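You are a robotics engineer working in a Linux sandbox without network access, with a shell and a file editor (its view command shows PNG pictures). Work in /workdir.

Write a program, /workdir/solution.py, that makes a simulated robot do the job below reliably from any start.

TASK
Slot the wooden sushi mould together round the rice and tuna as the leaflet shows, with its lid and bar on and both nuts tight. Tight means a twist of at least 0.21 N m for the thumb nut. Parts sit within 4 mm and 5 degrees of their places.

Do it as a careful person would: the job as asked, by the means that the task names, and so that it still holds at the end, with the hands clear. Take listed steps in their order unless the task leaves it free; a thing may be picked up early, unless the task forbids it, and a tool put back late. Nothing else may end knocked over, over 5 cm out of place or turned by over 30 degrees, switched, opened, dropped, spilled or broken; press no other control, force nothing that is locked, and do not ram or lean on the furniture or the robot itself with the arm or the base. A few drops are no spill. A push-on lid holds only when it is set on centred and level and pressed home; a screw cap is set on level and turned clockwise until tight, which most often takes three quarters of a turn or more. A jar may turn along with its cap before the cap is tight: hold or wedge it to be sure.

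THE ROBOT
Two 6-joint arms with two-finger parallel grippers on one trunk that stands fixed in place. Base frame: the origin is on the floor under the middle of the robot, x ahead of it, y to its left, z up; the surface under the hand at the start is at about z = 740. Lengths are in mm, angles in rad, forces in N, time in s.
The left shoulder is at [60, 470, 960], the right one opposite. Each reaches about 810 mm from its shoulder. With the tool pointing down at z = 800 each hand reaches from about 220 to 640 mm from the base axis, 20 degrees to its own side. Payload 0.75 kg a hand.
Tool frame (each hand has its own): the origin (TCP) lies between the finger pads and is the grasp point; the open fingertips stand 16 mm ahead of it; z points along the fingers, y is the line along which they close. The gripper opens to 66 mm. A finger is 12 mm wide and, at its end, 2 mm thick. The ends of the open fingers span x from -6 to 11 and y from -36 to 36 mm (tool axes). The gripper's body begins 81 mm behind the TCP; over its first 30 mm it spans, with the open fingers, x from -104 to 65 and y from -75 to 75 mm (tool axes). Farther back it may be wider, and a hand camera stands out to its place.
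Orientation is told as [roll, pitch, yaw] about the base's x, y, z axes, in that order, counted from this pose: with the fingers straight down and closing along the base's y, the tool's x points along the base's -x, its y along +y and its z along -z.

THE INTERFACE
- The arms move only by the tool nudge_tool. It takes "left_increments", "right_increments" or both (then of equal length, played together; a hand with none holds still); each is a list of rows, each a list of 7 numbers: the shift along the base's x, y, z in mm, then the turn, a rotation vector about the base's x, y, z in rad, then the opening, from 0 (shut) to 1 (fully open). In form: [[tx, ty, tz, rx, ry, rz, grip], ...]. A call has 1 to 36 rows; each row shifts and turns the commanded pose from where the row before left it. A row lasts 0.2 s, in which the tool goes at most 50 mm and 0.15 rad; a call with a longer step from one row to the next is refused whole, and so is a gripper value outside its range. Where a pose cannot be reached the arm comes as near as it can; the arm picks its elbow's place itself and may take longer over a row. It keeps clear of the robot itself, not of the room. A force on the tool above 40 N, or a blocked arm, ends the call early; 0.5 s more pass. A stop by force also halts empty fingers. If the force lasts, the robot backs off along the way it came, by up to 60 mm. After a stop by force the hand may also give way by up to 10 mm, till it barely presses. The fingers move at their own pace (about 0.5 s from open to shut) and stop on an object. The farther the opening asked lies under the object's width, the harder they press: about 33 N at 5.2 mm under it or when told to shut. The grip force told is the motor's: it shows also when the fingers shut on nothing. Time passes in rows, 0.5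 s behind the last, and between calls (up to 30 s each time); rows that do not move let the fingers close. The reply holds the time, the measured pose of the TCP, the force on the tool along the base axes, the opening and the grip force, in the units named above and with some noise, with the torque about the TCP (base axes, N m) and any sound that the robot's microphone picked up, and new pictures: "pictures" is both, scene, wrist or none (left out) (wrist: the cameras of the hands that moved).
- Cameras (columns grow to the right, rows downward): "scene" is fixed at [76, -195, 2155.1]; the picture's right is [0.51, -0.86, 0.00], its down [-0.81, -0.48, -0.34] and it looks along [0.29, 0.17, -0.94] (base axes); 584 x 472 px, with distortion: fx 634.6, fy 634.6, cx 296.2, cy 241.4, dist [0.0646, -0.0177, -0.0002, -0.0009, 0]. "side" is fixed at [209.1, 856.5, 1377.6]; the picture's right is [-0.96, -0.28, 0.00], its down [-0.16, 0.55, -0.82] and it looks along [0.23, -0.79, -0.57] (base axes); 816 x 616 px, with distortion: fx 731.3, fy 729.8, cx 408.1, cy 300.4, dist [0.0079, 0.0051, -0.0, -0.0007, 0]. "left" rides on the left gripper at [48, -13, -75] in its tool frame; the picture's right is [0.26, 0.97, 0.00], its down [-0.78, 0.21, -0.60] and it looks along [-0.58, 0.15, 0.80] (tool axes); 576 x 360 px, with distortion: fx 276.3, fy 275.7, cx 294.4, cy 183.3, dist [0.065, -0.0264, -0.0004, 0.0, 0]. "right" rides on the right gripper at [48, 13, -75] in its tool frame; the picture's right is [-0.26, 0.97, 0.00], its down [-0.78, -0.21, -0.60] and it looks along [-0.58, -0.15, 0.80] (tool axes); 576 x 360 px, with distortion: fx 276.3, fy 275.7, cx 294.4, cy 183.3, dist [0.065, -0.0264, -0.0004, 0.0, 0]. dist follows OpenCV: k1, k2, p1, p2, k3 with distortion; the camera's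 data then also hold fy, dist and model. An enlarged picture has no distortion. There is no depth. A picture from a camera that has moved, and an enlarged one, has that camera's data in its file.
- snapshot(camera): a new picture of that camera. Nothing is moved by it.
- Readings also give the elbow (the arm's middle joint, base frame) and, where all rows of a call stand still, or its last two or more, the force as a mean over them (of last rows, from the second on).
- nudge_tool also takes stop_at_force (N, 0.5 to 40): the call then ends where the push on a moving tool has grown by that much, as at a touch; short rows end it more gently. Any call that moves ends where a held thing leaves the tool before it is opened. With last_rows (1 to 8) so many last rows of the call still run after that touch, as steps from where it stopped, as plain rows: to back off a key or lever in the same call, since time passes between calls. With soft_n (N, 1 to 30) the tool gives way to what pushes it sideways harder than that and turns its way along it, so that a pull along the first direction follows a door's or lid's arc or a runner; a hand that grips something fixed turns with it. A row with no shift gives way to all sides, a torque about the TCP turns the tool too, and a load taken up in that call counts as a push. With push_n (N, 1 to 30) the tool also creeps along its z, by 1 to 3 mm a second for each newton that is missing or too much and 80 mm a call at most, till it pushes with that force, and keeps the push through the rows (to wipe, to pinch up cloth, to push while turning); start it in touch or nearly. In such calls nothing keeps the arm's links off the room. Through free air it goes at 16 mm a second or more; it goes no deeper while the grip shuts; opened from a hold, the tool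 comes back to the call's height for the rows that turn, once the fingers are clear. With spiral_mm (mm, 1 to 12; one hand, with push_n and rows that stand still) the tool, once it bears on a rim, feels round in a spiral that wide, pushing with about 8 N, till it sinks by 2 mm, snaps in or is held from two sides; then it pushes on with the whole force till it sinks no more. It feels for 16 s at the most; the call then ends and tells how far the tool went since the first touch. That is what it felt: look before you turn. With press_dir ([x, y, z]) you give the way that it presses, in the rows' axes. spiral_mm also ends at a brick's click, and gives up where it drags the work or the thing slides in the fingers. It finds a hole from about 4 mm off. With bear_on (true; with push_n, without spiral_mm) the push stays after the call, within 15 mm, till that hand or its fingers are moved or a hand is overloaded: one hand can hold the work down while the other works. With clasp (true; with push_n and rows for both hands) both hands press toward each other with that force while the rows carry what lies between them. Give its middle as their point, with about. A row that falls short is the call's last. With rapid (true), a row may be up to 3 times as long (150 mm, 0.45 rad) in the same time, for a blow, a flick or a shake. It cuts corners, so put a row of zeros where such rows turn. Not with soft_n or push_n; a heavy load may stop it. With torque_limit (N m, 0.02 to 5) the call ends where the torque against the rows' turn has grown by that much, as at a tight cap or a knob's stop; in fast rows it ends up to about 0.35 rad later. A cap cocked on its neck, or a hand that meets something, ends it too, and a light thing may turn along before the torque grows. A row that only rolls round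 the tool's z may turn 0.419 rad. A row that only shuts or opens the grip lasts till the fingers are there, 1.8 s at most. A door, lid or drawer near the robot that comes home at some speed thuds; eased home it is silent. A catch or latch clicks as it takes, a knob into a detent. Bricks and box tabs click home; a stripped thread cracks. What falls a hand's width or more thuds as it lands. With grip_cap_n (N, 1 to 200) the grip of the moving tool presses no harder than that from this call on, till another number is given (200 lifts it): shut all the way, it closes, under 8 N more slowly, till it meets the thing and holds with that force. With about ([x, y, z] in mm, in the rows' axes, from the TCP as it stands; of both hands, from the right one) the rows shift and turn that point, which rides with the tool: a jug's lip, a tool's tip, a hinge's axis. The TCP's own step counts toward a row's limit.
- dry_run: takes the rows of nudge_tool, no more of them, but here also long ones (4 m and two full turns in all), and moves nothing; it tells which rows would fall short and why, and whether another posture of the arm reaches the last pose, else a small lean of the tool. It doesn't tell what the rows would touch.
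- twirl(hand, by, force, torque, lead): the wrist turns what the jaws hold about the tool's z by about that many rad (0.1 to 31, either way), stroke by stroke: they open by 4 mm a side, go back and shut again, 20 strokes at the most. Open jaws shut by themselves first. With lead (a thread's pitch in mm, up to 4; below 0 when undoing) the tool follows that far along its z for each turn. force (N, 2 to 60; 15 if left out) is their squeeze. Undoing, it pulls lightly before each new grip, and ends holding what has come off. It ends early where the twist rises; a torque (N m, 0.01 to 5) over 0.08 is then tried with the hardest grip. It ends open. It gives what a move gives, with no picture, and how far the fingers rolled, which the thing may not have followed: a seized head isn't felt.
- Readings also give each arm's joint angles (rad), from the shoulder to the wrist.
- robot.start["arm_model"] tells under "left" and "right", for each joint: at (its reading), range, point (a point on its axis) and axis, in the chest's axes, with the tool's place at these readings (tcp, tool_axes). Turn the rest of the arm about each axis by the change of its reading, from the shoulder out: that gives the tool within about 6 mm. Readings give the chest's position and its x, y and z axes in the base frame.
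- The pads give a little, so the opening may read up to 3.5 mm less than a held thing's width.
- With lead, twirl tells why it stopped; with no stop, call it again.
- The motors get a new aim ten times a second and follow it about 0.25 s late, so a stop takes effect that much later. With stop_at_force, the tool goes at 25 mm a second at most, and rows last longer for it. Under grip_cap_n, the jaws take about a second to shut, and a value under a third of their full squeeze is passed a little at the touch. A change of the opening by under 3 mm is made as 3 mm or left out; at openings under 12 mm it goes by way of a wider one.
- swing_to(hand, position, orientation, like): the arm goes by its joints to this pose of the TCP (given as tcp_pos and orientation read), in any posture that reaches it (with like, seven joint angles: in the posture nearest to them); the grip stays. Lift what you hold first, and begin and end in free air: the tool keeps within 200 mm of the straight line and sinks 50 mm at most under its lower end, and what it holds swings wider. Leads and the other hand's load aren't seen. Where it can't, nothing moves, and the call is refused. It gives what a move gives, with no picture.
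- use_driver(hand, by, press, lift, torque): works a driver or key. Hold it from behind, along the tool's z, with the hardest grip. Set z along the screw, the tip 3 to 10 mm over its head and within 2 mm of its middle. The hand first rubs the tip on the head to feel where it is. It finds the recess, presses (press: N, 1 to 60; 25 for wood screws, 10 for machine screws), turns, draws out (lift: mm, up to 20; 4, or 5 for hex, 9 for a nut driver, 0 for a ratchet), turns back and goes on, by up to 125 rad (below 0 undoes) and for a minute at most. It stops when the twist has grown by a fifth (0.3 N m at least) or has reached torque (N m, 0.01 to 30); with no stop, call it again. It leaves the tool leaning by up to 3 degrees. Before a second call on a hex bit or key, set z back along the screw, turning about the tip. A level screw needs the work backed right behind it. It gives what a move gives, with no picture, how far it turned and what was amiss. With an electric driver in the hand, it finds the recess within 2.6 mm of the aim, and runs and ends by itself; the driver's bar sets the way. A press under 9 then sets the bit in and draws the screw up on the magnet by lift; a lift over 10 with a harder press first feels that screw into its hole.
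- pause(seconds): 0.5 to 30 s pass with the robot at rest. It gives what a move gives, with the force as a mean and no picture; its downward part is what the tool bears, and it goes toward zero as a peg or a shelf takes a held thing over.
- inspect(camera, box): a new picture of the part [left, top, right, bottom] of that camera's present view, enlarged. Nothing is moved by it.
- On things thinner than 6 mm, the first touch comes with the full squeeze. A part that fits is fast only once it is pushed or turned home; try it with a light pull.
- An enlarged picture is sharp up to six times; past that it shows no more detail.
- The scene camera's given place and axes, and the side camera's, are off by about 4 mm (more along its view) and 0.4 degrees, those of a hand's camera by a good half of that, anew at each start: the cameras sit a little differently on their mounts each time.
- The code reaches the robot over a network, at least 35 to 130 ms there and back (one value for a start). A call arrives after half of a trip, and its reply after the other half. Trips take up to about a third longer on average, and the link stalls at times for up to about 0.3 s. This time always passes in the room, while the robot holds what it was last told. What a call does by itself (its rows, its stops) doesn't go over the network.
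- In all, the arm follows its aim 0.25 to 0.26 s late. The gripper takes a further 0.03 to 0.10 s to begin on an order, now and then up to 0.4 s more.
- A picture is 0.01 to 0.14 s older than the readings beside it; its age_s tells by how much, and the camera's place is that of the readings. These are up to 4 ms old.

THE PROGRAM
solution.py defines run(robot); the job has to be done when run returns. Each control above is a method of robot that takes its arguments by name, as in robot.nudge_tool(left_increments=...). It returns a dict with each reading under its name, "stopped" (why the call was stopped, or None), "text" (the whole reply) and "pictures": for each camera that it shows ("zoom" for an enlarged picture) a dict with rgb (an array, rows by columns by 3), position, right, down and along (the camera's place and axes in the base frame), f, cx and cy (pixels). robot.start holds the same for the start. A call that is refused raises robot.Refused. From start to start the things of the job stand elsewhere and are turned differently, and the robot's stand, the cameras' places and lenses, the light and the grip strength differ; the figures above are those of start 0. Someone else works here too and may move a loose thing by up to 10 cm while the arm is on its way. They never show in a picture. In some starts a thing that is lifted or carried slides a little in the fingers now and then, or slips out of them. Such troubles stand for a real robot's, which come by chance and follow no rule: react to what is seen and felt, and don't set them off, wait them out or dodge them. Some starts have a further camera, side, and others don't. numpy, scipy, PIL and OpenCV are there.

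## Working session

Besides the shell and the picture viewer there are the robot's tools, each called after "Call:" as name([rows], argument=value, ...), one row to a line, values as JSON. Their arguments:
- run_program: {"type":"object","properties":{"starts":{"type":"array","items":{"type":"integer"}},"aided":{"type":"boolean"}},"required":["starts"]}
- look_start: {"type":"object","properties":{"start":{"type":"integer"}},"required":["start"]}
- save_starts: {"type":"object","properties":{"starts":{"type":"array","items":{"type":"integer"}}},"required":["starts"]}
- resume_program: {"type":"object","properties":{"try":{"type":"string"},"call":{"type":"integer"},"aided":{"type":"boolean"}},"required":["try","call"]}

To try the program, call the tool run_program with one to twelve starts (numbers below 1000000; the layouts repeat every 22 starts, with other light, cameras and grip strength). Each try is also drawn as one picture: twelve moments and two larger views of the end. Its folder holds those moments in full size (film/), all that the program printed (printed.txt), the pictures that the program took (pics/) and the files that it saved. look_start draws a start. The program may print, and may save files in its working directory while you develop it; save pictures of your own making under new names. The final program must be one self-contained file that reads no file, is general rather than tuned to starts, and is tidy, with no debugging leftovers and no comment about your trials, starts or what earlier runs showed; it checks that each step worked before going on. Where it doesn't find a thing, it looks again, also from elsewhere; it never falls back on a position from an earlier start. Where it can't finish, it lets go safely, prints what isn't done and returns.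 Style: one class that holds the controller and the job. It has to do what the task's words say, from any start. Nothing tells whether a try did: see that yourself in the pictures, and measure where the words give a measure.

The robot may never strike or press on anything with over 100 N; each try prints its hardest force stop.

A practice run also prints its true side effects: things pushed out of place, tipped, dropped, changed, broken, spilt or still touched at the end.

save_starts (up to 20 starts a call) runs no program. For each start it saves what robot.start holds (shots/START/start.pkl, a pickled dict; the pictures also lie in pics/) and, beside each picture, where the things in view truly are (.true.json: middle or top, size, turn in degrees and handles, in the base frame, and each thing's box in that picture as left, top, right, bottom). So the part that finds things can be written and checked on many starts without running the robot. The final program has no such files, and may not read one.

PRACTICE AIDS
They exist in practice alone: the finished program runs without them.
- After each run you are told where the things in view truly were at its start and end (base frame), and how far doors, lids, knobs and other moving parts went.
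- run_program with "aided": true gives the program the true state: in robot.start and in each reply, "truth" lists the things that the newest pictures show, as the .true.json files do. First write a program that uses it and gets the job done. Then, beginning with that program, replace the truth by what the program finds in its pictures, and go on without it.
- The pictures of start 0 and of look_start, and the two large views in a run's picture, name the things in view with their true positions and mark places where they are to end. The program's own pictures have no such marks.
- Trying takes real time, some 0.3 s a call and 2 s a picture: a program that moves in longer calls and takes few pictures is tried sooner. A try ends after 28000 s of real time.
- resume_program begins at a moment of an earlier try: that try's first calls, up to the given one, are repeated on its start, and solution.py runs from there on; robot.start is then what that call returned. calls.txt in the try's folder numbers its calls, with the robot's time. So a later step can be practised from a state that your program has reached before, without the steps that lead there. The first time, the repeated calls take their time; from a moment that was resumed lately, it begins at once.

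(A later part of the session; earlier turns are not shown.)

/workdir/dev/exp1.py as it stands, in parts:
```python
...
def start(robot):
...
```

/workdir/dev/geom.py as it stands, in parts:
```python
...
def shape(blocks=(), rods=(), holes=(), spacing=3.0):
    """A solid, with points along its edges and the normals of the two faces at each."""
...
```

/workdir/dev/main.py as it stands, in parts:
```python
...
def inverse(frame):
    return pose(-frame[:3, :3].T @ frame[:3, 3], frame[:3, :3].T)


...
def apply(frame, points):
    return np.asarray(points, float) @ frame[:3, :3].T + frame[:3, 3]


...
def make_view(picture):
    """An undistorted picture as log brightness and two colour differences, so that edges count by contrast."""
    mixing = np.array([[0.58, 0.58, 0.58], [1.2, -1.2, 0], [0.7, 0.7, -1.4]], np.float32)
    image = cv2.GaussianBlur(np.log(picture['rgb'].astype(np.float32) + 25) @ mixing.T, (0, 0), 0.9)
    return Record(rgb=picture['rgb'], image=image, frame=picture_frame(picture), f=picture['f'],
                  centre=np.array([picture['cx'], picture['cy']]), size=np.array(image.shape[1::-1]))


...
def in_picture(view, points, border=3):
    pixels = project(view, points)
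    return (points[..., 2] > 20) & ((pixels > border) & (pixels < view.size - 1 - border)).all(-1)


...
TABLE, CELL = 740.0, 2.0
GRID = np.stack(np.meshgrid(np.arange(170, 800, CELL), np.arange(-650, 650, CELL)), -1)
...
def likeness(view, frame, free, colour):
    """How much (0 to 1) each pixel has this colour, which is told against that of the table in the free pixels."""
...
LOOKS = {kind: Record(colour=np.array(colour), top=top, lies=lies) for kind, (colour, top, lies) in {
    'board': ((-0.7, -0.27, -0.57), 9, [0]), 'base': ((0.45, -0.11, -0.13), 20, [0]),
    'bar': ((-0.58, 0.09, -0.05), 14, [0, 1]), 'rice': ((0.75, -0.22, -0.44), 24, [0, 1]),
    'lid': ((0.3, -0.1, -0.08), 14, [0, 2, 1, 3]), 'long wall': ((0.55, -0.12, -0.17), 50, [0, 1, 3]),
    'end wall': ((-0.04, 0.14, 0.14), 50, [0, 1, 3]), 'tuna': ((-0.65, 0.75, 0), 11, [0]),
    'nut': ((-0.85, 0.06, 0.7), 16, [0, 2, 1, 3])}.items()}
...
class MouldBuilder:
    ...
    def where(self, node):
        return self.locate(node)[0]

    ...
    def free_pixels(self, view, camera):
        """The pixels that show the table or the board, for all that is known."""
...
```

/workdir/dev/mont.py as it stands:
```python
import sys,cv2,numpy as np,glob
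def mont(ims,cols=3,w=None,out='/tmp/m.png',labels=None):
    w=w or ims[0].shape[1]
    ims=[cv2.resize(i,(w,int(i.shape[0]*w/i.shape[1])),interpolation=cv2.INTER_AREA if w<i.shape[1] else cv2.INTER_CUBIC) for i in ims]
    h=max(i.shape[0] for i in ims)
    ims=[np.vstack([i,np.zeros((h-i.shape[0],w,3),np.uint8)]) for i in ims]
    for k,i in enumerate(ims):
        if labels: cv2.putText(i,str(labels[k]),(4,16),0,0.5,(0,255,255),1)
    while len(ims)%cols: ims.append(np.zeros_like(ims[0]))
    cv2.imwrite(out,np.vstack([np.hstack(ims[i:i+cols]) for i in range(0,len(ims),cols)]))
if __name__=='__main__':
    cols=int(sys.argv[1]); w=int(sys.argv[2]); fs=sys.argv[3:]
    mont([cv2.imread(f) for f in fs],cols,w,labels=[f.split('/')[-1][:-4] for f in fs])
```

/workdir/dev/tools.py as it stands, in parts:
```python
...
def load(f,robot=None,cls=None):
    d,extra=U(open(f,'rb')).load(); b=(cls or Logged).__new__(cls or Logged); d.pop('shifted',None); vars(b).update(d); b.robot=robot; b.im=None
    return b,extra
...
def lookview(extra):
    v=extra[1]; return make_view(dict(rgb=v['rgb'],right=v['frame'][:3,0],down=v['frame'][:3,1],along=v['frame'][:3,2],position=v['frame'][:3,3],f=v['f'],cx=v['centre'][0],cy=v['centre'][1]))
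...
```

```bash
cd /workdir; grep -n -E "clues lid|searched|find |FOUND|STOP|SETBACK|LOST" runs/036_start42/log.txt | sed -E 's/  +/ /g' | cut -c1-210 | head -80
```

```text
5:[12] searched 1 0 [0.53]
6:[12] find 0.53 0.47815818 [488.5 64.3 744. ] [-0.0, -0.0, 1.0]
7:[12] FOUND board [488.7 64.4 743.7] merit 0.53 up [-0.0, -0.0, 1.0] 
10:[12] searched 10 0 [0.6, 0.58, 0.58, 0.58, 0.5, 0.49]
11:[12] find 0.61 0.32965297 [341. 132. 812.4] [-0.08, 0.01, 1.0]
13:[12] searched 10 1 [0.15, 0.15, 0.15, 0.15, 0.15, 0.15]
14:[12] find 0.17 0.17906545 [348.7 93.3 856.4] [0.17, 0.43, 0.89]
15:[12] FOUND base [340.8 131.4 811.8] merit 0.61 up [-0.08, 0.01, 1.0] ERR[-0.2 -3.6 -2.2] yaw 0.5 tilt 4.8/4
18:[12] searched 2 1 [0.74, 0.64]
19:[12] find 0.75 0.43403244 [567.6 66.4 755.5] [-0.01, 0.0, 1.0]
20:[12] FOUND bar [567.7 66.1 755.7] merit 0.75 up [-0.01, 0.0, 1.0] ERR[ 1.4 -0.3 2. ] yaw -0.0 tilt 0.6/0
23:[12] searched 1 0 [0.81]
24:[12] find 0.81 0.7106921 [352.2 472.8 758. ] [-0.21, 0.15, 0.97]
25:[12] FOUND rice [352.2 472.8 758. ] merit 0.81 up [-0.21, 0.16, 0.96] ERR[0.9 0.4 1.3] yaw -0.1 tilt 15.3/20
26:[12] clues lid [(0.28, [612.0, 450.0], 0), (0.24, [622.0, 398.0], 1), (0.24, [622.0, 398.0], 3), (0.22, [610.0, 444.0], 2)]
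28:[12] searched 10 1 [0.25, 0.24, 0.23, 0.18, 0.17, 0.16]
29:[12] find 0.27 0.27887204 [617.8 430.4 764.5] [0.0, -0.0, -1.0]
31:[12] searched 10 7 [0.2, 0.19, 0.17, 0.13, 0.12, 0.12]
32:[12] find 0.22 0.2394537 [630.2 393.5 765.6] [0.22, 0.0, 0.98]
34:[12] searched 10 1 [0.3, 0.27, 0.24, 0.23, 0.22, 0.22]
35:[12] find 0.38 0.20289671 [249.3 155.5 755.5] [0.08, 0.01, -1.0]
37:[12] searched 10 8 [0.16, 0.14, 0.14, 0.13, 0.12, 0.11]
38:[12] find 0.18 0.1962209 [636.5 504. 759.4] [-0.47, 0.21, -0.86]
41:[12] searched 1 0 [0.71]
42:[12] find 0.73 0.36330518 [ 446.9 -213.9 773.1] [0.01, 0.0, 1.0]
43:[12] FOUND long wall [ 446.9 -213.4 773.2] merit 0.73 up [0.0, 0.0, 1.0] ERR[ 0.7 -0.2 1.5] yaw -0.1 tilt 0.3/0
46:[12] searched 1 0 [0.72]
47:[12] find 0.74 0.14315881 [ 391.7 -213.2 772.9] [-0.0, 0.01, 1.0]
48:[12] FOUND long wall [ 391.6 -213.7 772.8] merit 0.74 up [-0.0, 0.01, 1.0] ERR[ 0.4 -0.4 1.2] yaw -0.0 tilt 0.4/0
51:[12] searched 1 0 [0.7]
52:[12] find 0.7 0.71165335 [ 562.2 -168.8 773.3] [-0.0, 0.01, 1.0]
53:[12] FOUND end wall [ 562.2 -168.9 773.3] merit 0.7 up [-0.0, 0.01, 1.0] ERR[ 1. -0.5 1.6] yaw 0.0 tilt 0.3/0
56:[12] searched 1 0 [0.68]
57:[12] find 0.7 0.70725924 [ 507. -168.8 773.2] [-0.0, 0.0, 1.0]
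58:[12] FOUND end wall [ 507. -168.7 773.2] merit 0.7 up [-0.0, 0.0, 1.0] ERR[ 0.9 -0.4 1.5] yaw 0.1 tilt 0.1/0
61:[12] searched 1 0 [0.7]
62:[12] find 0.75 0.68130124 [492.6 293.1 753.6] [-0.0, 0.0, 1.0]
63:[12] FOUND tuna [492.6 293.1 753.6] merit 0.75 up [-0.0, 0.0, 1.0] ERR[1.5 0.3 1.9] yaw 0.2 tilt 0.2/0
66:[12] searched 10 9 [0.6, 0.59, 0.55, 0.52, 0.44, 0.43]
67:[12] find 0.67 0.371323 [517. 494.2 746.9] [0.05, 0.15, 0.99]
68:[12] FOUND tuna [517. 494.2 746.7] merit 0.67 up [0.06, 0.15, 0.99] ERR[ 1.8 1.3 -2. ] yaw 1.2 tilt 9.1/8
71:[12] searched 10 1 [0.24, 0.23, 0.23, 0.22, 0.21, 0.19]
72:[12] find 0.27 0.3635087 [ 628. -166. 760.9] [-0.99, -0.0, 0.13]
74:[12] searched 3 2 [0.68, 0.36, 0.3]
75:[12] find 0.69 0.22060919 [514.4 -24.2 756.1] [-0.0, -0.0, 1.0]
76:[12] FOUND nut [514.4 -24.2 756.1] merit 0.69 up [-0.0, -0.0, 1.0] ERR[ 1.2 -0.1 1.4] yaw -48.3 tilt 0.2/0
79:[12] searched 10 0 [0.3, 0.25, 0.25, 0.24, 0.23, 0.2]
80:[12] find 0.3 0.36380354 [ 628. -166. 762.5] [-0.99, 0.01, 0.11]
101:[90] clues lid [(0.27, [610.0, 450.0], 0), (0.24, [618.0, 400.0], 1), (0.24, [618.0, 400.0], 3), (0.21, [614.0, 432.0], 2)]
108:[97] searched 113 6 [0.32, 0.28, 0.28, 0.27, 0.27, 0.27]
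109:[97] find 0.32 0.27471912 [634.2 415. 763.2] [-0.12, 0.08, -0.99]
117:[109] searched 109 87 [0.31, 0.31, 0.3, 0.3, 0.29, 0.29]
118:[109] find 0.35 0.23606248 [615.3 434.9 767. ] [-0.86, -0.03, -0.51]
126:[122] searched 97 23 [0.33, 0.28, 0.24, 0.23, 0.23, 0.19]
127:[122] find 0.35 0.1973668 [624. 494.7 759.6] [0.36, -0.12, -0.93]
135:[137] searched 149 131 [0.37, 0.36, 0.36, 0.36, 0.35, 0.35]
136:[137] find 0.37 0.19649278 [259.8 127.5 758.3] [0.07, -0.01, -1.0]
140:[154] clues lid [(0.3, [220.0, -126.0], 0), (0.24, [232.0, -90.0], 1), (0.24, [232.0, -90.0], 3), (0.24, [230.0, -106.0], 2)]
148:[162] searched 200 3 [0.36, 0.36, 0.35, 0.35, 0.35, 0.35]
149:[162] find 0.36 0.30043092 [ 230. -106. 754.6] [0.0, -0.0, -1.0]
157:[181] searched 200 127 [0.15, 0.15, 0.14, 0.14, 0.14, 0.14]
158:[181] find 0.15 0.22076672 [264.7 -28.9 762. ] [0.52, -0.35, -0.78]
162:[201] clues lid [(0.27, [680.0, 366.0], 0), (0.21, [664.0, 362.0], 2), (0.2, [696.0, 404.0], 0), (0.19, [642.0, 356.0], 1)]
170:[211] searched 200 109 [0.35, 0.35, 0.35, 0.32, 0.3, 0.29]
171:[211] find 0.36 0.2666924 [667.1 356.2 767.5] [0.08, -0.37, -0.93]
175:[230] clues lid [(0.18, [254.0, 108.0], 0), (0.14, [268.0, 122.0], 2), (0.14, [282.0, 138.0], 1), (0.14, [282.0, 138.0], 3)]
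178:[235] clues lid [(0.27, [218.0, -54.0], 0), (0.27, [218.0, 36.0], 0), (0.23, [234.0, -338.0], 0), (0.22, [228.0, 42.0], 2)]
186:[244] searched 179 25 [0.36, 0.35, 0.35, 0.35, 0.34, 0.34]
187:[244] find 0.36 0.271042 [233.5 -27.3 753. ] [-0.14, 0.02, -0.99]
195:[261] searched 200 41 [0.35, 0.35, 0.35, 0.35, 0.35, 0.35]
196:[261] find 0.35 0.26710048 [219.3 52.5 757.4] [0.07, -0.06, -1.0]
204:[283] searched 92 35 [0.36, 0.36, 0.35, 0.35, 0.35, 0.34]
205:[283] find 0.36 0.23446625 [ 232.3 -344.2 761.1] [-0.96, -0.01, -0.29]
207:[297] STOP stopped in row 31 (right hand): the force on the tool passed its limit at 46 N (the readings are from after the stop) (hand on the other arm); the commanded pose is now the measured one [] [66.0,
208:[297] SETBACK the right arm was stopped on its way
213:[305] clues lid [(0.27, [612.0, 446.0], 0), (0.24, [618.0, 400.0], 1), (0.24, [618.0, 400.0], 3), (0.21, [614.0, 432.0], 2)]
221:[316] searched 112 97 [0.3, 0.28, 0.27, 0.26, 0.26, 0.26]
222:[316] find 0.35 0.27455127 [629.5 441.9 763.5] [-0.92, -0.33, -0.2]
230:[329] searched 95 79 [0.32, 0.3, 0.3, 0.3, 0.29, 0.29]
231:[329] find 0.32 0.23650041 [627.3 388.5 765.3] [-0.99, 0.0, -0.13]
```

```bash
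cd /workdir; cat dev/v.py; ls runs/036_start42/fit | head -30 | tr '\n' ' '
```

```text
import sys; sys.path.insert(0,'/workdir/dev')
from tools import *
# v.py RUN cols width n1 n2 ... [c:l,t,r,b fractions]
run=sys.argv[1]; ims=[];L=[]; crop=None
for a in sys.argv[4:]:
    if a.startswith('c:'): crop=[float(x) for x in a[2:].split(',')]; continue
    if a.startswith('r'): b,e=load(f'/workdir/runs/{run}/look/{int(a[1:]):03d}.pkl'); im=cv2.resize(e[1]['rgb'][:,:,::-1],None,fx=1.5,fy=1.5,interpolation=cv2.INTER_CUBIC)
    elif a.startswith('s'):
        import glob; f=min(glob.glob(f'/workdir/runs/{run}/side/*.jpg'),key=lambda f:abs(int(f[-8:-4])-int(a[1:]))); im=cv2.imread(f)
    else:
        import glob; im=cv2.imread(glob.glob(f'/workdir/runs/{run}/fit/{int(a):03d}_*')[0])
    if crop: h,w=im.shape[:2]; im=im[int(crop[1]*h):int(crop[3]*h),int(crop[0]*w):int(crop[2]*w)]
    ims.append(im); L.append(a)
mont(ims,int(sys.argv[2]),int(sys.argv[3]),labels=L)
001_scene.jpg 002_scene.jpg 003_scene.jpg 004_scene.jpg 005_scene.jpg 006_scene.jpg 007_scene.jpg 008_scene.jpg 009_scene.jpg 010_scene.jpg 011_scene.jpg 012_scene.jpg 013_scene.jpg 014_scene.jpg 015_scene.jpg 016_scene.jpg 017_scene.jpg 018_scene.jpg 019_scene.jpg 020_scene.jpg 021_left.jpg 022_left.jpg 023_left.jpg 024_left.jpg 025_right.jpg 026_right.jpg 027_right.jpg 028_right.jpg 029_scene.jpg 030_left.jpg 
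```

```bash
cd /workdir; sed -n 1,4p runs/036_start42/log.txt | cut -c1-200; sed -n 98,108p runs/036_start42/log.txt | cut -c1-260; python dev/v.py 036_start42 2 800 r1 r31 r33 r34
```

```text
[2] travel right [  70. -190. 1010.] room 26 try 1 
[7] travel left [  70.  190. 1010.] room 26 try 1 
[12]   clues board [(0.48, [488.0, 66.0], 0), (0.19, [652.0, 366.0], 0), (0.18, [508.0, -342.0], 0)]
[12]     pic 1 scene
[83]     pic 28 right boa44/200 bas60/197 ric80/18 lon70/120 lon69/116 end66/36 | bas60/197 ric78/18 lon70/120 lon70/116 end66/36 |
[83] right [-1.5  0.1 -0.3  4.7  3.1 -1.4] doubt [0.4 0.3 0.6 0.2 0.6 0.3]
[83] travel right [  70. -190. 1010.] room 26 try 1 
[90]   clues lid [(0.27, [610.0, 450.0], 0), (0.24, [618.0, 400.0], 1), (0.24, [618.0, 400.0], 3), (0.21, [614.0, 432.0], 2)]
[90] travel left [470.2 458.  976.6] room 26 try 1 
[97]     pic 29 scene boa63/170 bas55/315 bar74/74 ric82/36 lon76/60 lon61/86 end73/44 end73/31 tun76/27 tun65/34 nut72/25 |
[97]     pic 30 left boa27/64 bar69/66 tun70/58 | bar70/66 tun66/58 |
[97]     pic 31 right boa32/96 bas62/148 bar65/21 ric82/15 lon66/41 lon69/92 tun59/21 | bas62/148 bar67/21 ric87/15 lon66/41 lon72/92 tun61/21 |
[97]     pic 32 scene
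[97]     pic 33 left
[97]   searched 113 6 [0.32, 0.28, 0.28, 0.27, 0.27, 0.27]
```

View /tmp/m.png

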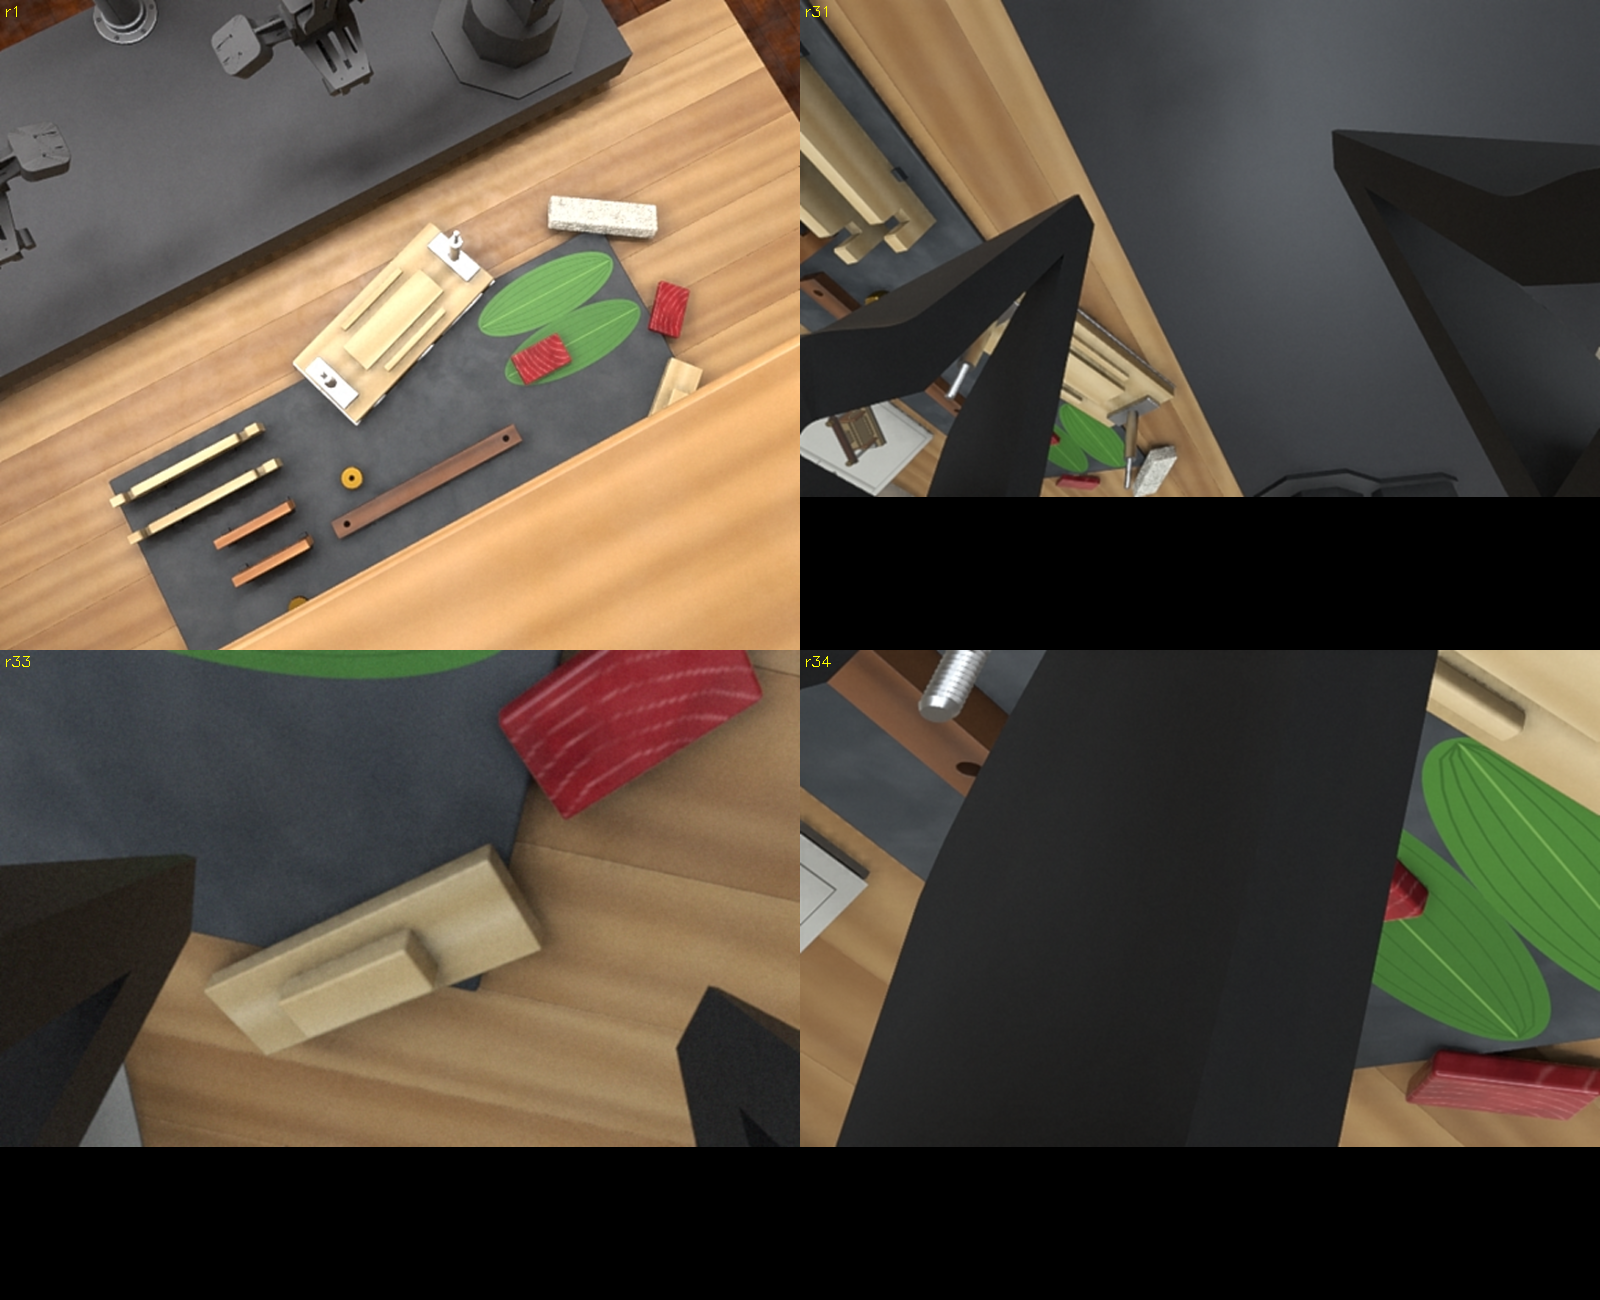

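```bash
cd /workdir; ls shots | sort -n | tr '\n' ' '; python - <<'EOF'
import sys; sys.path.insert(0,'/workdir/dev')
from tools import *
b,e=load('/workdir/runs/036_start42/look/001.pkl')
print(b.where(b.scene).round(2))
EOF
cat dev/regress.py; cat dev/offl1.py | head -40
```

```text
0 1 2 3 4 5 6 7 8 9 10 11 12 13 14 15 16 17 18 19 20 21 22 23 24 25 26 27 28 29 30 31 32 33 34 35 36 37 38 39 [[   0.5    0.9   -0.1  487. ]
 [   0.9   -0.5    0.1   76. ]
 [  -0.    -0.1   -1.  1856.1]
 [   0.     0.     0.     1. ]]
from tools import *
def feats(c,q,dq,kinds):
    T,J,pl=forward(c,q); F=[J]
    ax=(T[:3,:3]@J[3:]).T
    # gravity torque estimate: point masses
    ms=[(0.8,(pl[1]+pl[2])/2,1),(0.7,(pl[2]+pl[4])/2,2),(0.9,apply(T,[-10,0,-120]),5)]
    tau=np.array([sum(m*9.81e-3*np.cross(p-pl[j],-Z)@ax[j] for m,p,last in ms if j<=last) for j in range(6)])
    if 'flex' in kinds: F.append((J*tau)[:,1:5])
    if 'sign' in kinds: F.append(J*np.sign(dq))
    if 'gsign' in kinds: F.append((J*np.tanh(tau/.03))[:,3:5])
    if 'scale' in kinds: F.append(J*(q-c.home))
    if 'tool' in kinds: F.append(np.eye(6))
    if 'base' in kinds: F.append(carried(T))
    if 'len' in kinds: F.append(np.array([np.r_[T[:3,:3].T@unit(v),0,0,0] for v in(pl[2]-pl[1],pl[4]-pl[2])]).T)
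    return np.hstack(F)
for kinds in([],['flex'],['sign'],['gsign'],['scale'],['tool'],['base'],['len'],['flex','base'],['flex','base','tool'],['flex','gsign','base','tool'],['flex','sign','base','tool'],['flex','scale','base','tool']):
    out=[];X_=[]
    for s in(0,7,11,5):
        D,ch=pickle.load(open(f'/tmp/D{s}.pkl','rb'))
        for h,c in zip(D,ch):
            rows=[d for d in D[h] if d[5]>=3]; x=None; W=np.array([1,1,1,250,250,250.])
            A=np.array([feats(c,d[0],d[4],kinds) for d in rows]); b0=np.zeros(6)
            for it in range(3):
                A=np.array([feats(c,d[0]+b0,d[4],kinds) for d in rows]); e=np.array([offset(forward(c,d[0]+b0)[0],d[2]) for d in rows])
                x=np.linalg.lstsq((A*W[None,:,None]).reshape(-1,A.shape[2]),(e*W).ravel(),rcond=1e-7)[0]
                if it<2: b0=b0+np.clip(x[:6],-.05,.05)*(not kinds or 1)*(0 if ('tool' in kinds or 'base' in kinds) and it else 1)
            r=e-A@x; dof=np.sqrt(r.size/(r.size-len(x))); out.append(np.sqrt((r**2).mean(0))*dof); X_.append(x[6:])
    print(kinds,deg(np.median(out,0)))
    if kinds in(['flex'],['sign'],['gsign'],['scale']): print(np.array(X_).T*1e3)
from tools import *
s=int(sys.argv[1]); st,L=pickle.load(open(f'/workdir/runs/012_start{s}/log.pkl','rb'))
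class B(MouldBuilder):
    def note(self,view,camera,parts,frames,edges,fit):
        drawfit(self.im,view,edges,fit); self.txt+=[f'{p.name[:3]}{s*100:.0f}/{len(e)}' for p,s,e in zip(parts,fit.support,edges)]+['|']
b=B(Record(start=st)); b.side=b.add_camera('side',None,spread((3,3,6),.3))
for t in st['truth']:
    if t['name'] in KIND: b.add_part(KIND[t['name']],truepose(t),spread(.6,(t['tilt']+.3,t['tilt']+.3,.4)))
ims=[];D={'left':[],'right':[]}; t0=time.time()
for l in L:
    cam={'scene':b.scene,'side':b.side,'left':b.left.camera,'right':b.right.camera}[l[0]]; b.reply=l[1]
    for a in b.arms: b.read(a)
    v=make_view(l[2]); b.im=canvas(v); b.txt=[]; a=cam.parent
    if a:
        b.read(a,v.frame@inverse(cam.rest)); b.state[a.slot]=0; b.doubt[a.slot,:]=0; b.doubt[:,a.slot]=0; b.loosen(a,spread(3,.8))
        if not D[a.name]: b.find_fingertips(a,v)
    ok,miss=b.examine(v,cam,b.parts)
    if a:
        T,S=b.locate(a); D[a.name].append((a.angles.copy(),a.reading,T,S@b.doubt@S.T,l[4],len(ok)))
    if len(sys.argv)>2: print(len(ims),l[0],*b.txt,deg(b.state[a.slot]) if a else '')
    ims.append(b.im)
print(time.time()-t0,'s')
for a in b.arms: print(a.name,'bias',b.state[a.bias]*57.3,'mount',deg(b.state[a.camera.slot]))
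print('scene',deg(b.state[b.scene.slot]))
pickle.dump((D,[a.chain for a in b.arms]),open(f'/tmp/D{s}.pkl','wb'))
os.makedirs('/tmp/o',exist_ok=True)
for i,im in enumerate(ims): cv2.imwrite(f'/tmp/o/{i:03d}.jpg',im)
```

View /workdir/runs/036_start42/film/00_0s.png

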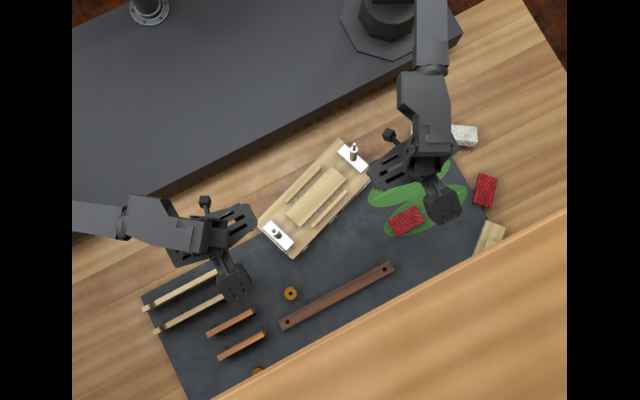

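Call:
save_starts(starts=[100,101,102,103,104,105,106,107,108,109,110,111,112,113,114,115,116,117,118,119])

```text
shots/100: start.pkl, pics/000_scene.true.json, pics/000_right.true.json, pics/000_left.true.json, pics/000_side.true.json
shots/101: start.pkl, pics/000_scene.true.json, pics/000_right.true.json, pics/000_left.true.json, pics/000_side.true.json
shots/102: start.pkl, pics/000_scene.true.json, pics/000_right.true.json, pics/000_left.true.json, pics/000_side.true.json
shots/103: start.pkl, pics/000_scene.true.json, pics/000_right.true.json, pics/000_left.true.json, pics/000_side.true.json
shots/104: start.pkl, pics/000_scene.true.json, pics/000_right.true.json, pics/000_left.true.json, pics/000_side.true.json
shots/105: start.pkl, pics/000_scene.true.json, pics/000_right.true.json, pics/000_left.true.json, pics/000_side.true.json
shots/106: start.pkl, pics/000_scene.true.json, pics/000_right.true.json, pics/000_left.true.json, pics/000_side.true.json
shots/107: start.pkl, pics/000_scene.true.json, pics/000_right.true.json, pics/000_left.true.json, pics/000_side.true.json
shots/108: start.pkl, pics/000_scene.true.json, pics/000_right.true.json, pics/000_left.true.json, pics/000_side.true.json
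shots/109: start.pkl, pics/000_scene.true.json, pics/000_right.true.json, pics/000_left.true.json, pics/000_side.true.json
shots/110: start.pkl, pics/000_scene.true.json, pics/000_right.true.json, pics/000_left.true.json, pics/000_side.true.json
shots/111: start.pkl, pics/000_scene.true.json, pics/000_right.true.json, pics/000_left.true.json, pics/000_side.true.json
shots/112: start.pkl, pics/000_scene.true.json, pics/000_right.true.json, pics/000_left.true.json, pics/000_side.true.json
shots/113: start.pkl, pics/000_scene.true.json, pics/000_right.true.json, pics/000_left.true.json, pics/000_side.true.json
shots/114: start.pkl, pics/000_scene.true.json, pics/000_right.true.json, pics/000_left.true.json, pics/000_side.true.json
shots/115: start.pkl, pics/000_scene.true.json, pics/000_right.true.json, pics/000_left.true.json, pics/000_side.true.json
shots/116: start.pkl, pics/000_scene.true.json, pics/000_right.true.json, pics/000_left.true.json, pics/000_side.true.json
shots/117: start.pkl, pics/000_scene.true.json, pics/000_right.true.json, pics/000_left.true.json, pics/000_side.true.json
shots/118: start.pkl, pics/000_scene.true.json, pics/000_right.true.json, pics/000_left.true.json, pics/000_side.true.json
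shots/119: start.pkl, pics/000_scene.true.json, pics/000_right.true.json, pics/000_left.true.json, pics/000_side.true.json
```

Call:
save_starts(starts=[120,121,122,123,124,125,126,127,128,129,130,131,132,133,134,135,136,137,138,139])

```text
shots/120: start.pkl, pics/000_scene.true.json, pics/000_right.true.json, pics/000_left.true.json, pics/000_side.true.json
shots/121: start.pkl, pics/000_scene.true.json, pics/000_right.true.json, pics/000_left.true.json, pics/000_side.true.json
shots/122: start.pkl, pics/000_scene.true.json, pics/000_right.true.json, pics/000_left.true.json, pics/000_side.true.json
shots/123: start.pkl, pics/000_scene.true.json, pics/000_right.true.json, pics/000_left.true.json, pics/000_side.true.json
shots/124: start.pkl, pics/000_scene.true.json, pics/000_right.true.json, pics/000_left.true.json, pics/000_side.true.json
shots/125: start.pkl, pics/000_scene.true.json, pics/000_right.true.json, pics/000_left.true.json, pics/000_side.true.json
shots/126: start.pkl, pics/000_scene.true.json, pics/000_right.true.json, pics/000_left.true.json, pics/000_side.true.json
shots/127: start.pkl, pics/000_scene.true.json, pics/000_right.true.json, pics/000_left.true.json, pics/000_side.true.json
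shots/128: start.pkl, pics/000_scene.true.json, pics/000_right.true.json, pics/000_left.true.json, pics/000_side.true.json
shots/129: start.pkl, pics/000_scene.true.json, pics/000_right.true.json, pics/000_left.true.json, pics/000_side.true.json
shots/130: start.pkl, pics/000_scene.true.json, pics/000_right.true.json, pics/000_left.true.json, pics/000_side.true.json
shots/131: start.pkl, pics/000_scene.true.json, pics/000_right.true.json, pics/000_left.true.json, pics/000_side.true.json
shots/132: start.pkl, pics/000_scene.true.json, pics/000_right.true.json, pics/000_left.true.json, pics/000_side.true.json
shots/133: start.pkl, pics/000_scene.true.json, pics/000_right.true.json, pics/000_left.true.json, pics/000_side.true.json
shots/134: start.pkl, pics/000_scene.true.json, pics/000_right.true.json, pics/000_left.true.json, pics/000_side.true.json
shots/135: start.pkl, pics/000_scene.true.json, pics/000_right.true.json, pics/000_left.true.json, pics/000_side.true.json
shots/136: start.pkl, pics/000_scene.true.json, pics/000_right.true.json, pics/000_left.true.json, pics/000_side.true.json
shots/137: start.pkl, pics/000_scene.true.json, pics/000_right.true.json, pics/000_left.true.json, pics/000_side.true.json
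shots/138: start.pkl, pics/000_scene.true.json, pics/000_right.true.json, pics/000_left.true.json, pics/000_side.true.json
shots/139: start.pkl, pics/000_scene.true.json, pics/000_right.true.json, pics/000_left.true.json, pics/000_side.true.json
```

Call:
save_starts(starts=[140,141,142,143,144,145,146,147,148,149,150,151,152,153,154,155,156,157,158,159])

```text
shots/140: start.pkl, pics/000_scene.true.json, pics/000_right.true.json, pics/000_left.true.json, pics/000_side.true.json
shots/141: start.pkl, pics/000_scene.true.json, pics/000_right.true.json, pics/000_left.true.json, pics/000_side.true.json
shots/142: start.pkl, pics/000_scene.true.json, pics/000_right.true.json, pics/000_left.true.json, pics/000_side.true.json
shots/143: start.pkl, pics/000_scene.true.json, pics/000_right.true.json, pics/000_left.true.json, pics/000_side.true.json
shots/144: start.pkl, pics/000_scene.true.json, pics/000_right.true.json, pics/000_left.true.json, pics/000_side.true.json
shots/145: start.pkl, pics/000_scene.true.json, pics/000_right.true.json, pics/000_left.true.json, pics/000_side.true.json
shots/146: start.pkl, pics/000_scene.true.json, pics/000_right.true.json, pics/000_left.true.json, pics/000_side.true.json
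shots/147: start.pkl, pics/000_scene.true.json, pics/000_right.true.json, pics/000_left.true.json, pics/000_side.true.json
shots/148: start.pkl, pics/000_scene.true.json, pics/000_right.true.json, pics/000_left.true.json, pics/000_side.true.json
shots/149: start.pkl, pics/000_scene.true.json, pics/000_right.true.json, pics/000_left.true.json, pics/000_side.true.json
shots/150: start.pkl, pics/000_scene.true.json, pics/000_right.true.json, pics/000_left.true.json, pics/000_side.true.json
shots/151: start.pkl, pics/000_scene.true.json, pics/000_right.true.json, pics/000_left.true.json, pics/000_side.true.json
shots/152: start.pkl, pics/000_scene.true.json, pics/000_right.true.json, pics/000_left.true.json, pics/000_side.true.json
shots/153: start.pkl, pics/000_scene.true.json, pics/000_right.true.json, pics/000_left.true.json, pics/000_side.true.json
shots/154: start.pkl, pics/000_scene.true.json, pics/000_right.true.json, pics/000_left.true.json, pics/000_side.true.json
shots/155: start.pkl, pics/000_scene.true.json, pics/000_right.true.json, pics/000_left.true.json, pics/000_side.true.json
shots/156: start.pkl, pics/000_scene.true.json, pics/000_right.true.json, pics/000_left.true.json, pics/000_side.true.json
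shots/157: start.pkl, pics/000_scene.true.json, pics/000_right.true.json, pics/000_left.true.json, pics/000_side.true.json
shots/158: start.pkl, pics/000_scene.true.json, pics/000_right.true.json, pics/000_left.true.json, pics/000_side.true.json
shots/159: start.pkl, pics/000_scene.true.json, pics/000_right.true.json, pics/000_left.true.json, pics/000_side.true.json
```

Call:
save_starts(starts=[160,161,162,163,164,165,166,167,168,169,170,171,172,173,174,175,176,177,178,179])

```text
shots/160: start.pkl, pics/000_scene.true.json, pics/000_right.true.json, pics/000_left.true.json, pics/000_side.true.json
shots/161: start.pkl, pics/000_scene.true.json, pics/000_right.true.json, pics/000_left.true.json, pics/000_side.true.json
shots/162: start.pkl, pics/000_scene.true.json, pics/000_right.true.json, pics/000_left.true.json, pics/000_side.true.json
shots/163: start.pkl, pics/000_scene.true.json, pics/000_right.true.json, pics/000_left.true.json, pics/000_side.true.json
shots/164: start.pkl, pics/000_scene.true.json, pics/000_right.true.json, pics/000_left.true.json, pics/000_side.true.json
shots/165: start.pkl, pics/000_scene.true.json, pics/000_right.true.json, pics/000_left.true.json, pics/000_side.true.json
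shots/166: start.pkl, pics/000_scene.true.json, pics/000_right.true.json, pics/000_left.true.json, pics/000_side.true.json
shots/167: start.pkl, pics/000_scene.true.json, pics/000_right.true.json, pics/000_left.true.json, pics/000_side.true.json
shots/168: start.pkl, pics/000_scene.true.json, pics/000_right.true.json, pics/000_left.true.json, pics/000_side.true.json
shots/169: start.pkl, pics/000_scene.true.json, pics/000_right.true.json, pics/000_left.true.json, pics/000_side.true.json
shots/170: start.pkl, pics/000_scene.true.json, pics/000_right.true.json, pics/000_left.true.json, pics/000_side.true.json
shots/171: start.pkl, pics/000_scene.true.json, pics/000_right.true.json, pics/000_left.true.json, pics/000_side.true.json
shots/172: start.pkl, pics/000_scene.true.json, pics/000_right.true.json, pics/000_left.true.json, pics/000_side.true.json
shots/173: start.pkl, pics/000_scene.true.json, pics/000_right.true.json, pics/000_left.true.json, pics/000_side.true.json
shots/174: start.pkl, pics/000_scene.true.json, pics/000_right.true.json, pics/000_left.true.json, pics/000_side.true.json
shots/175: start.pkl, pics/000_scene.true.json, pics/000_right.true.json, pics/000_left.true.json, pics/000_side.true.json
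shots/176: start.pkl, pics/000_scene.true.json, pics/000_right.true.json, pics/000_left.true.json, pics/000_side.true.json
shots/177: start.pkl, pics/000_scene.true.json, pics/000_right.true.json, pics/000_left.true.json, pics/000_side.true.json
shots/178: start.pkl, pics/000_scene.true.json, pics/000_right.true.json, pics/000_left.true.json, pics/000_side.true.json
shots/179: start.pkl, pics/000_scene.true.json, pics/000_right.true.json, pics/000_left.true.json, pics/000_side.true.json
```

```bash
cd /workdir; cat dev/mont.py; cat > dev/t.py <<'EOF'
from tools import *
import glob,json
S=sorted(int(d.split('/')[-1]) for d in glob.glob('/workdir/shots/*'))
rows=[]
for s in S:
    st=pickle.load(open(f'/workdir/shots/{s}/start.pkl','rb')); p=st['pictures']['scene']
    T=json.load(open(f'/workdir/shots/{s}/pics/000_scene.true.json'))
    n=len(T if isinstance(T,list) else T.get('things',T))
    v=make_view(p)
    inp=in_picture(v,apply(inverse(v.frame),np.dstack([GRID,np.full(GRID.shape[:2],TABLE)])),0)
    m=(GRID[...,0]>200)&(GRID[...,0]<700)&(abs(GRID[...,1]-30)<480)
    rows.append((s,p['position'],p['f'],p['rgb'].shape,n,inp[m].mean()))
P=np.array([r[1] for r in rows]); print(P.min(0),P.max(0))
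for r in sorted(rows,key=lambda r:-r[1][0])[:24]: print(r[0],np.round(r[1]),round(r[2]),r[3],r[4],round(r[5],2))
print([ (r[0],round(r[5],2)) for r in rows if r[5]<0.97])
ims=[];L=[]
for r in sorted(rows,key=lambda r:-r[1][0])[:30]:
    st=pickle.load(open(f'/workdir/shots/{r[0]}/start.pkl','rb')); ims.append(st['pictures']['scene']['rgb'][:,:,::-1].copy()); L.append(str(r[0]))
mont(ims,6,300,labels=L)
EOF
python dev/t.py
```

```text
import sys,cv2,numpy as np,glob
def mont(ims,cols=3,w=None,out='/tmp/m.png',labels=None):
    w=w or ims[0].shape[1]
    ims=[cv2.resize(i,(w,int(i.shape[0]*w/i.shape[1])),interpolation=cv2.INTER_AREA if w<i.shape[1] else cv2.INTER_CUBIC) for i in ims]
    h=max(i.shape[0] for i in ims)
    ims=[np.vstack([i,np.zeros((h-i.shape[0],w,3),np.uint8)]) for i in ims]
    for k,i in enumerate(ims):
        if labels: cv2.putText(i,str(labels[k]),(4,16),0,0.5,(0,255,255),1)
    while len(ims)%cols: ims.append(np.zeros_like(ims[0]))
    cv2.imwrite(out,np.vstack([np.hstack(ims[i:i+cols]) for i in range(0,len(ims),cols)]))
if __name__=='__main__':
    cols=int(sys.argv[1]); w=int(sys.argv[2]); fs=sys.argv[3:]
    mont([cv2.imread(f) for f in fs],cols,w,labels=[f.split('/')[-1][:-4] for f in fs])
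[ -63.9 -373.4 1773.6] [ 467.7  503.9 2217.4]
149 [ 468.  273. 1893.] 486 (472, 584, 3) 14 1.0
162 [ 462.  -33. 1890.] 405 (472, 584, 3) 13 1.0
102 [ 454.  -27. 1849.] 433 (472, 584, 3) 13 1.0
7 [ 449. -373. 1802.] 465 (472, 584, 3) 13 1.0
9 [ 415. -174. 1833.] 469 (472, 584, 3) 13 1.0
22 [ 403.  139. 1872.] 426 (472, 584, 3) 13 1.0
130 [ 402.    5. 1854.] 448 (472, 584, 3) 13 0.98
155 [ 400.   96. 1876.] 454 (472, 584, 3) 13 1.0
175 [ 394.   43. 1898.] 510 (472, 584, 3) 13 1.0
1 [ 392. -124. 1873.] 487 (472, 584, 3) 13 1.0
35 [ 383.  -60. 1844.] 521 (472, 584, 3) 13 1.0
174 [ 375.   39. 1857.] 460 (472, 584, 3) 13 0.99
119 [ 371.  -35. 1854.] 424 (472, 584, 3) 13 1.0
30 [ 370.  161. 1883.] 464 (472, 584, 3) 13 1.0
164 [ 361.  -50. 1840.] 461 (472, 584, 3) 13 0.95
101 [ 321.  268. 2162.] 635 (472, 584, 3) 14 0.99
154 [ 312.  109. 1868.] 567 (472, 584, 3) 13 1.0
36 [ 294. -165. 1807.] 542 (472, 584, 3) 13 0.9
137 [ 269.   -1. 1813.] 572 (472, 584, 3) 13 1.0
124 [ 269. -114. 1816.] 589 (472, 584, 3) 13 0.88
15 [ 267.  185. 1802.] 592 (472, 584, 3) 13 0.96
106 [ 260.  173. 1829.] 604 (472, 584, 3) 13 0.99
6 [ 256.  -88. 1817.] 566 (472, 584, 3) 13 0.93
23 [ 255. -226. 1842.] 581 (472, 584, 3) 13 0.97
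[(6, np.float64(0.93)), (10, np.float64(0.91)), (14, np.float64(0.91)), (15, np.float64(0.96)), (18, np.float64(0.97)), (21, np.float64(0.96)), (25, np.float64(0.93)), (28, np.float64(0.91)), (32, np.float64(0.97)), (36, np.float64(0.9)), (103, np.float64(0.97)), (107, np.float64(0.96)), (109, np.float64(0.94)), (114, np.float64(0.93)), (116, np.float64(0.92)), (120, np.float64(0.92)), (124, np.float64(0.88)), (129, np.float64(0.97)), (138, np.float64(0.96)), (139, np.float64(0.97)), (141, np.float64(0.97)), (142, np.float64(0.97)), (146, np.float64(0.86)), (148, np.float64(0.94)), (163, np.float64(0.97)), (164, np.float64(0.95)), (168, np.float64(0.88))]
```

View /tmp/m.png

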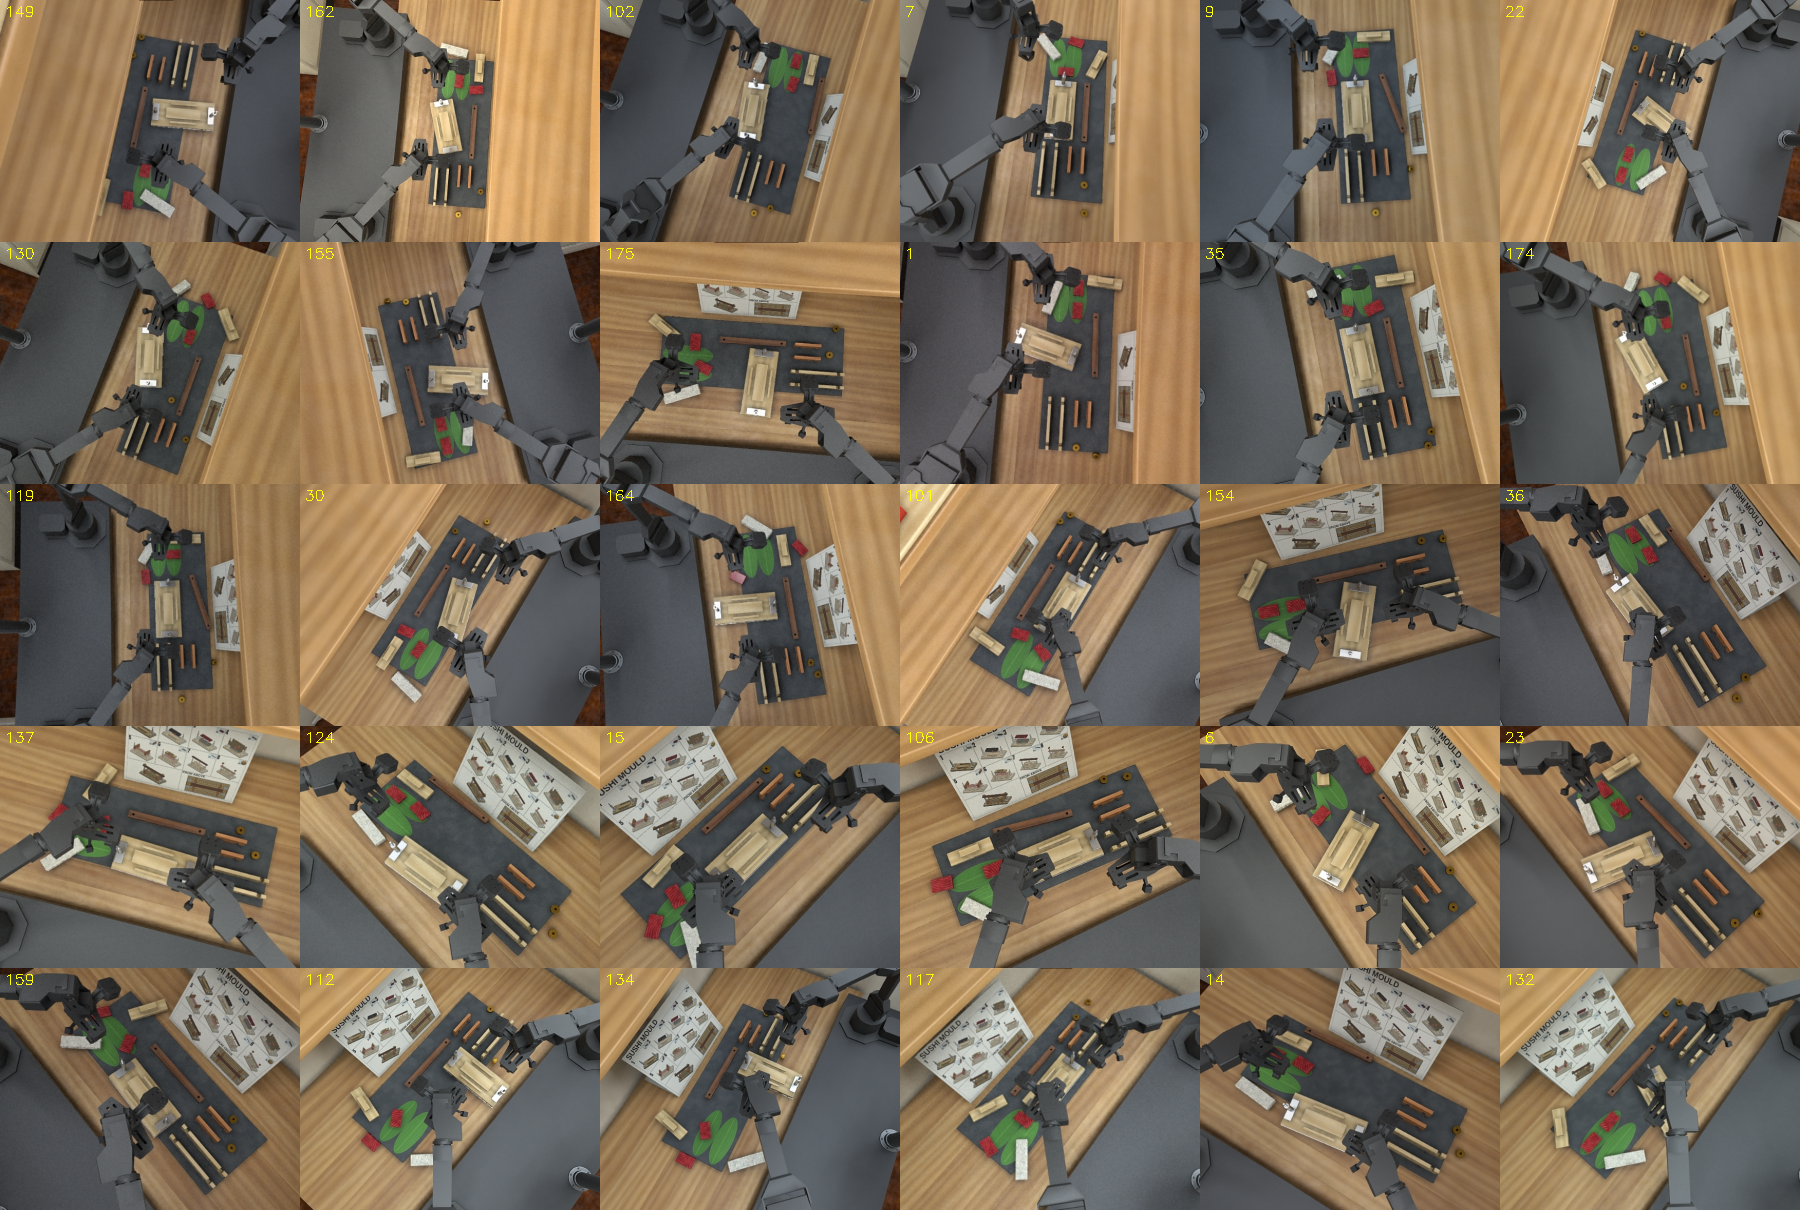

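```bash
cd /workdir; grep -n -E "pic [0-9]+ (left|right) .*\|" runs/036_start42/log.txt | cut -c1-60 | sed -n 9,34p | tr '\n' ';' | cut -c1-1500; cat > dev/t.py <<'EOF'
from tools import *
ims=[]
for n in map(int,sys.argv[2:]):
    b,e=load(f'/workdir/runs/{sys.argv[1]}/look/{n:03d}.pkl'); b.quiet=True
    v=lookview(e); cam={'scene':b.scene,'left':b.left.camera,'right':b.right.camera}[e[0]]
    v.frame,v.free=b.where(cam),b.free_pixels(v,cam)
    L=likeness(v,v.frame,v.free,LOOKS['lid'].colour)
    ims+=[v.rgb[:,:,::-1].copy(),np.dstack([L*v.free*255,L*v.free*255,L*255]).astype(np.uint8)]
mont(ims,4,450)
EOF
python dev/t.py 036_start42 30 36 21 23 24 29
```

```text
104:[97]     pic 30 left boa27/64 bar69/66 tun70/58 | bar70/;105:[97]     pic 31 right boa32/96 bas62/148 bar65/21 ric82/;113:[109]     pic 35 left boa26/66 bar69/96 tun71/51 | bar69;114:[109]     pic 36 right boa29/88 bar76/76 ric85/31 tun65/;122:[122]     pic 40 left boa18/71 tun75/31 | tun77/31 |;123:[122]     pic 41 right boa32/98 bas58/154 bar75/21 lon70;131:[137]     pic 45 left boa35/50 bas61/308 bar80/55 lon49/;132:[137]     pic 46 right boa30/112 bas63/367 bar69/28 ric8;143:[162]     pic 50 left boa31/76 bas68/223 bar68/141 lon58;144:[162]     pic 51 left boa34/80 bas71/243 lon53/66 lon60/;145:[162]     pic 52 right boa26/127 bas55/232 bar68/77 lon5;153:[181]     pic 56 left boa27/89 bas67/412 bar61/25 lon54/;154:[181]     pic 57 right boa32/88 bas60/278 bar78/69 ric72;165:[211]     pic 61 left boa40/65 bas60/104 bar57/34 tun77/;166:[211]     pic 62 left boa12/48 bar56/40 | bar57/40 |;167:[211]     pic 63 right boa34/80 bar75/65 ric82/35 tun60/;177:[235]     pic 67 left boa20/77 bas61/388 bar57/40 ric82/;181:[244]     pic 68 left boa33/81 bas65/242 bar77/84 lon59/;182:[244]     pic 69 left boa24/81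 bas71/337 lon58/75 lon65/;183:[244]     pic 70 right boa37/131 bas52/324 bar75/23 lon7;191:[261]     pic 74 left boa44/60 bas67/355 bar80/33 lon58/;192:[261]     pic 75 right boa36/100 bas62/299 bar69/49 ric7;200:[283]     pic 79 left boa44/83 lon70/118 lon71/120 end52;201:[283]     pic 80 right boa45/166 bas53/206 lon70/20 lon6;217:[316]     pic 85 left boa20/74 bar65/45 
```

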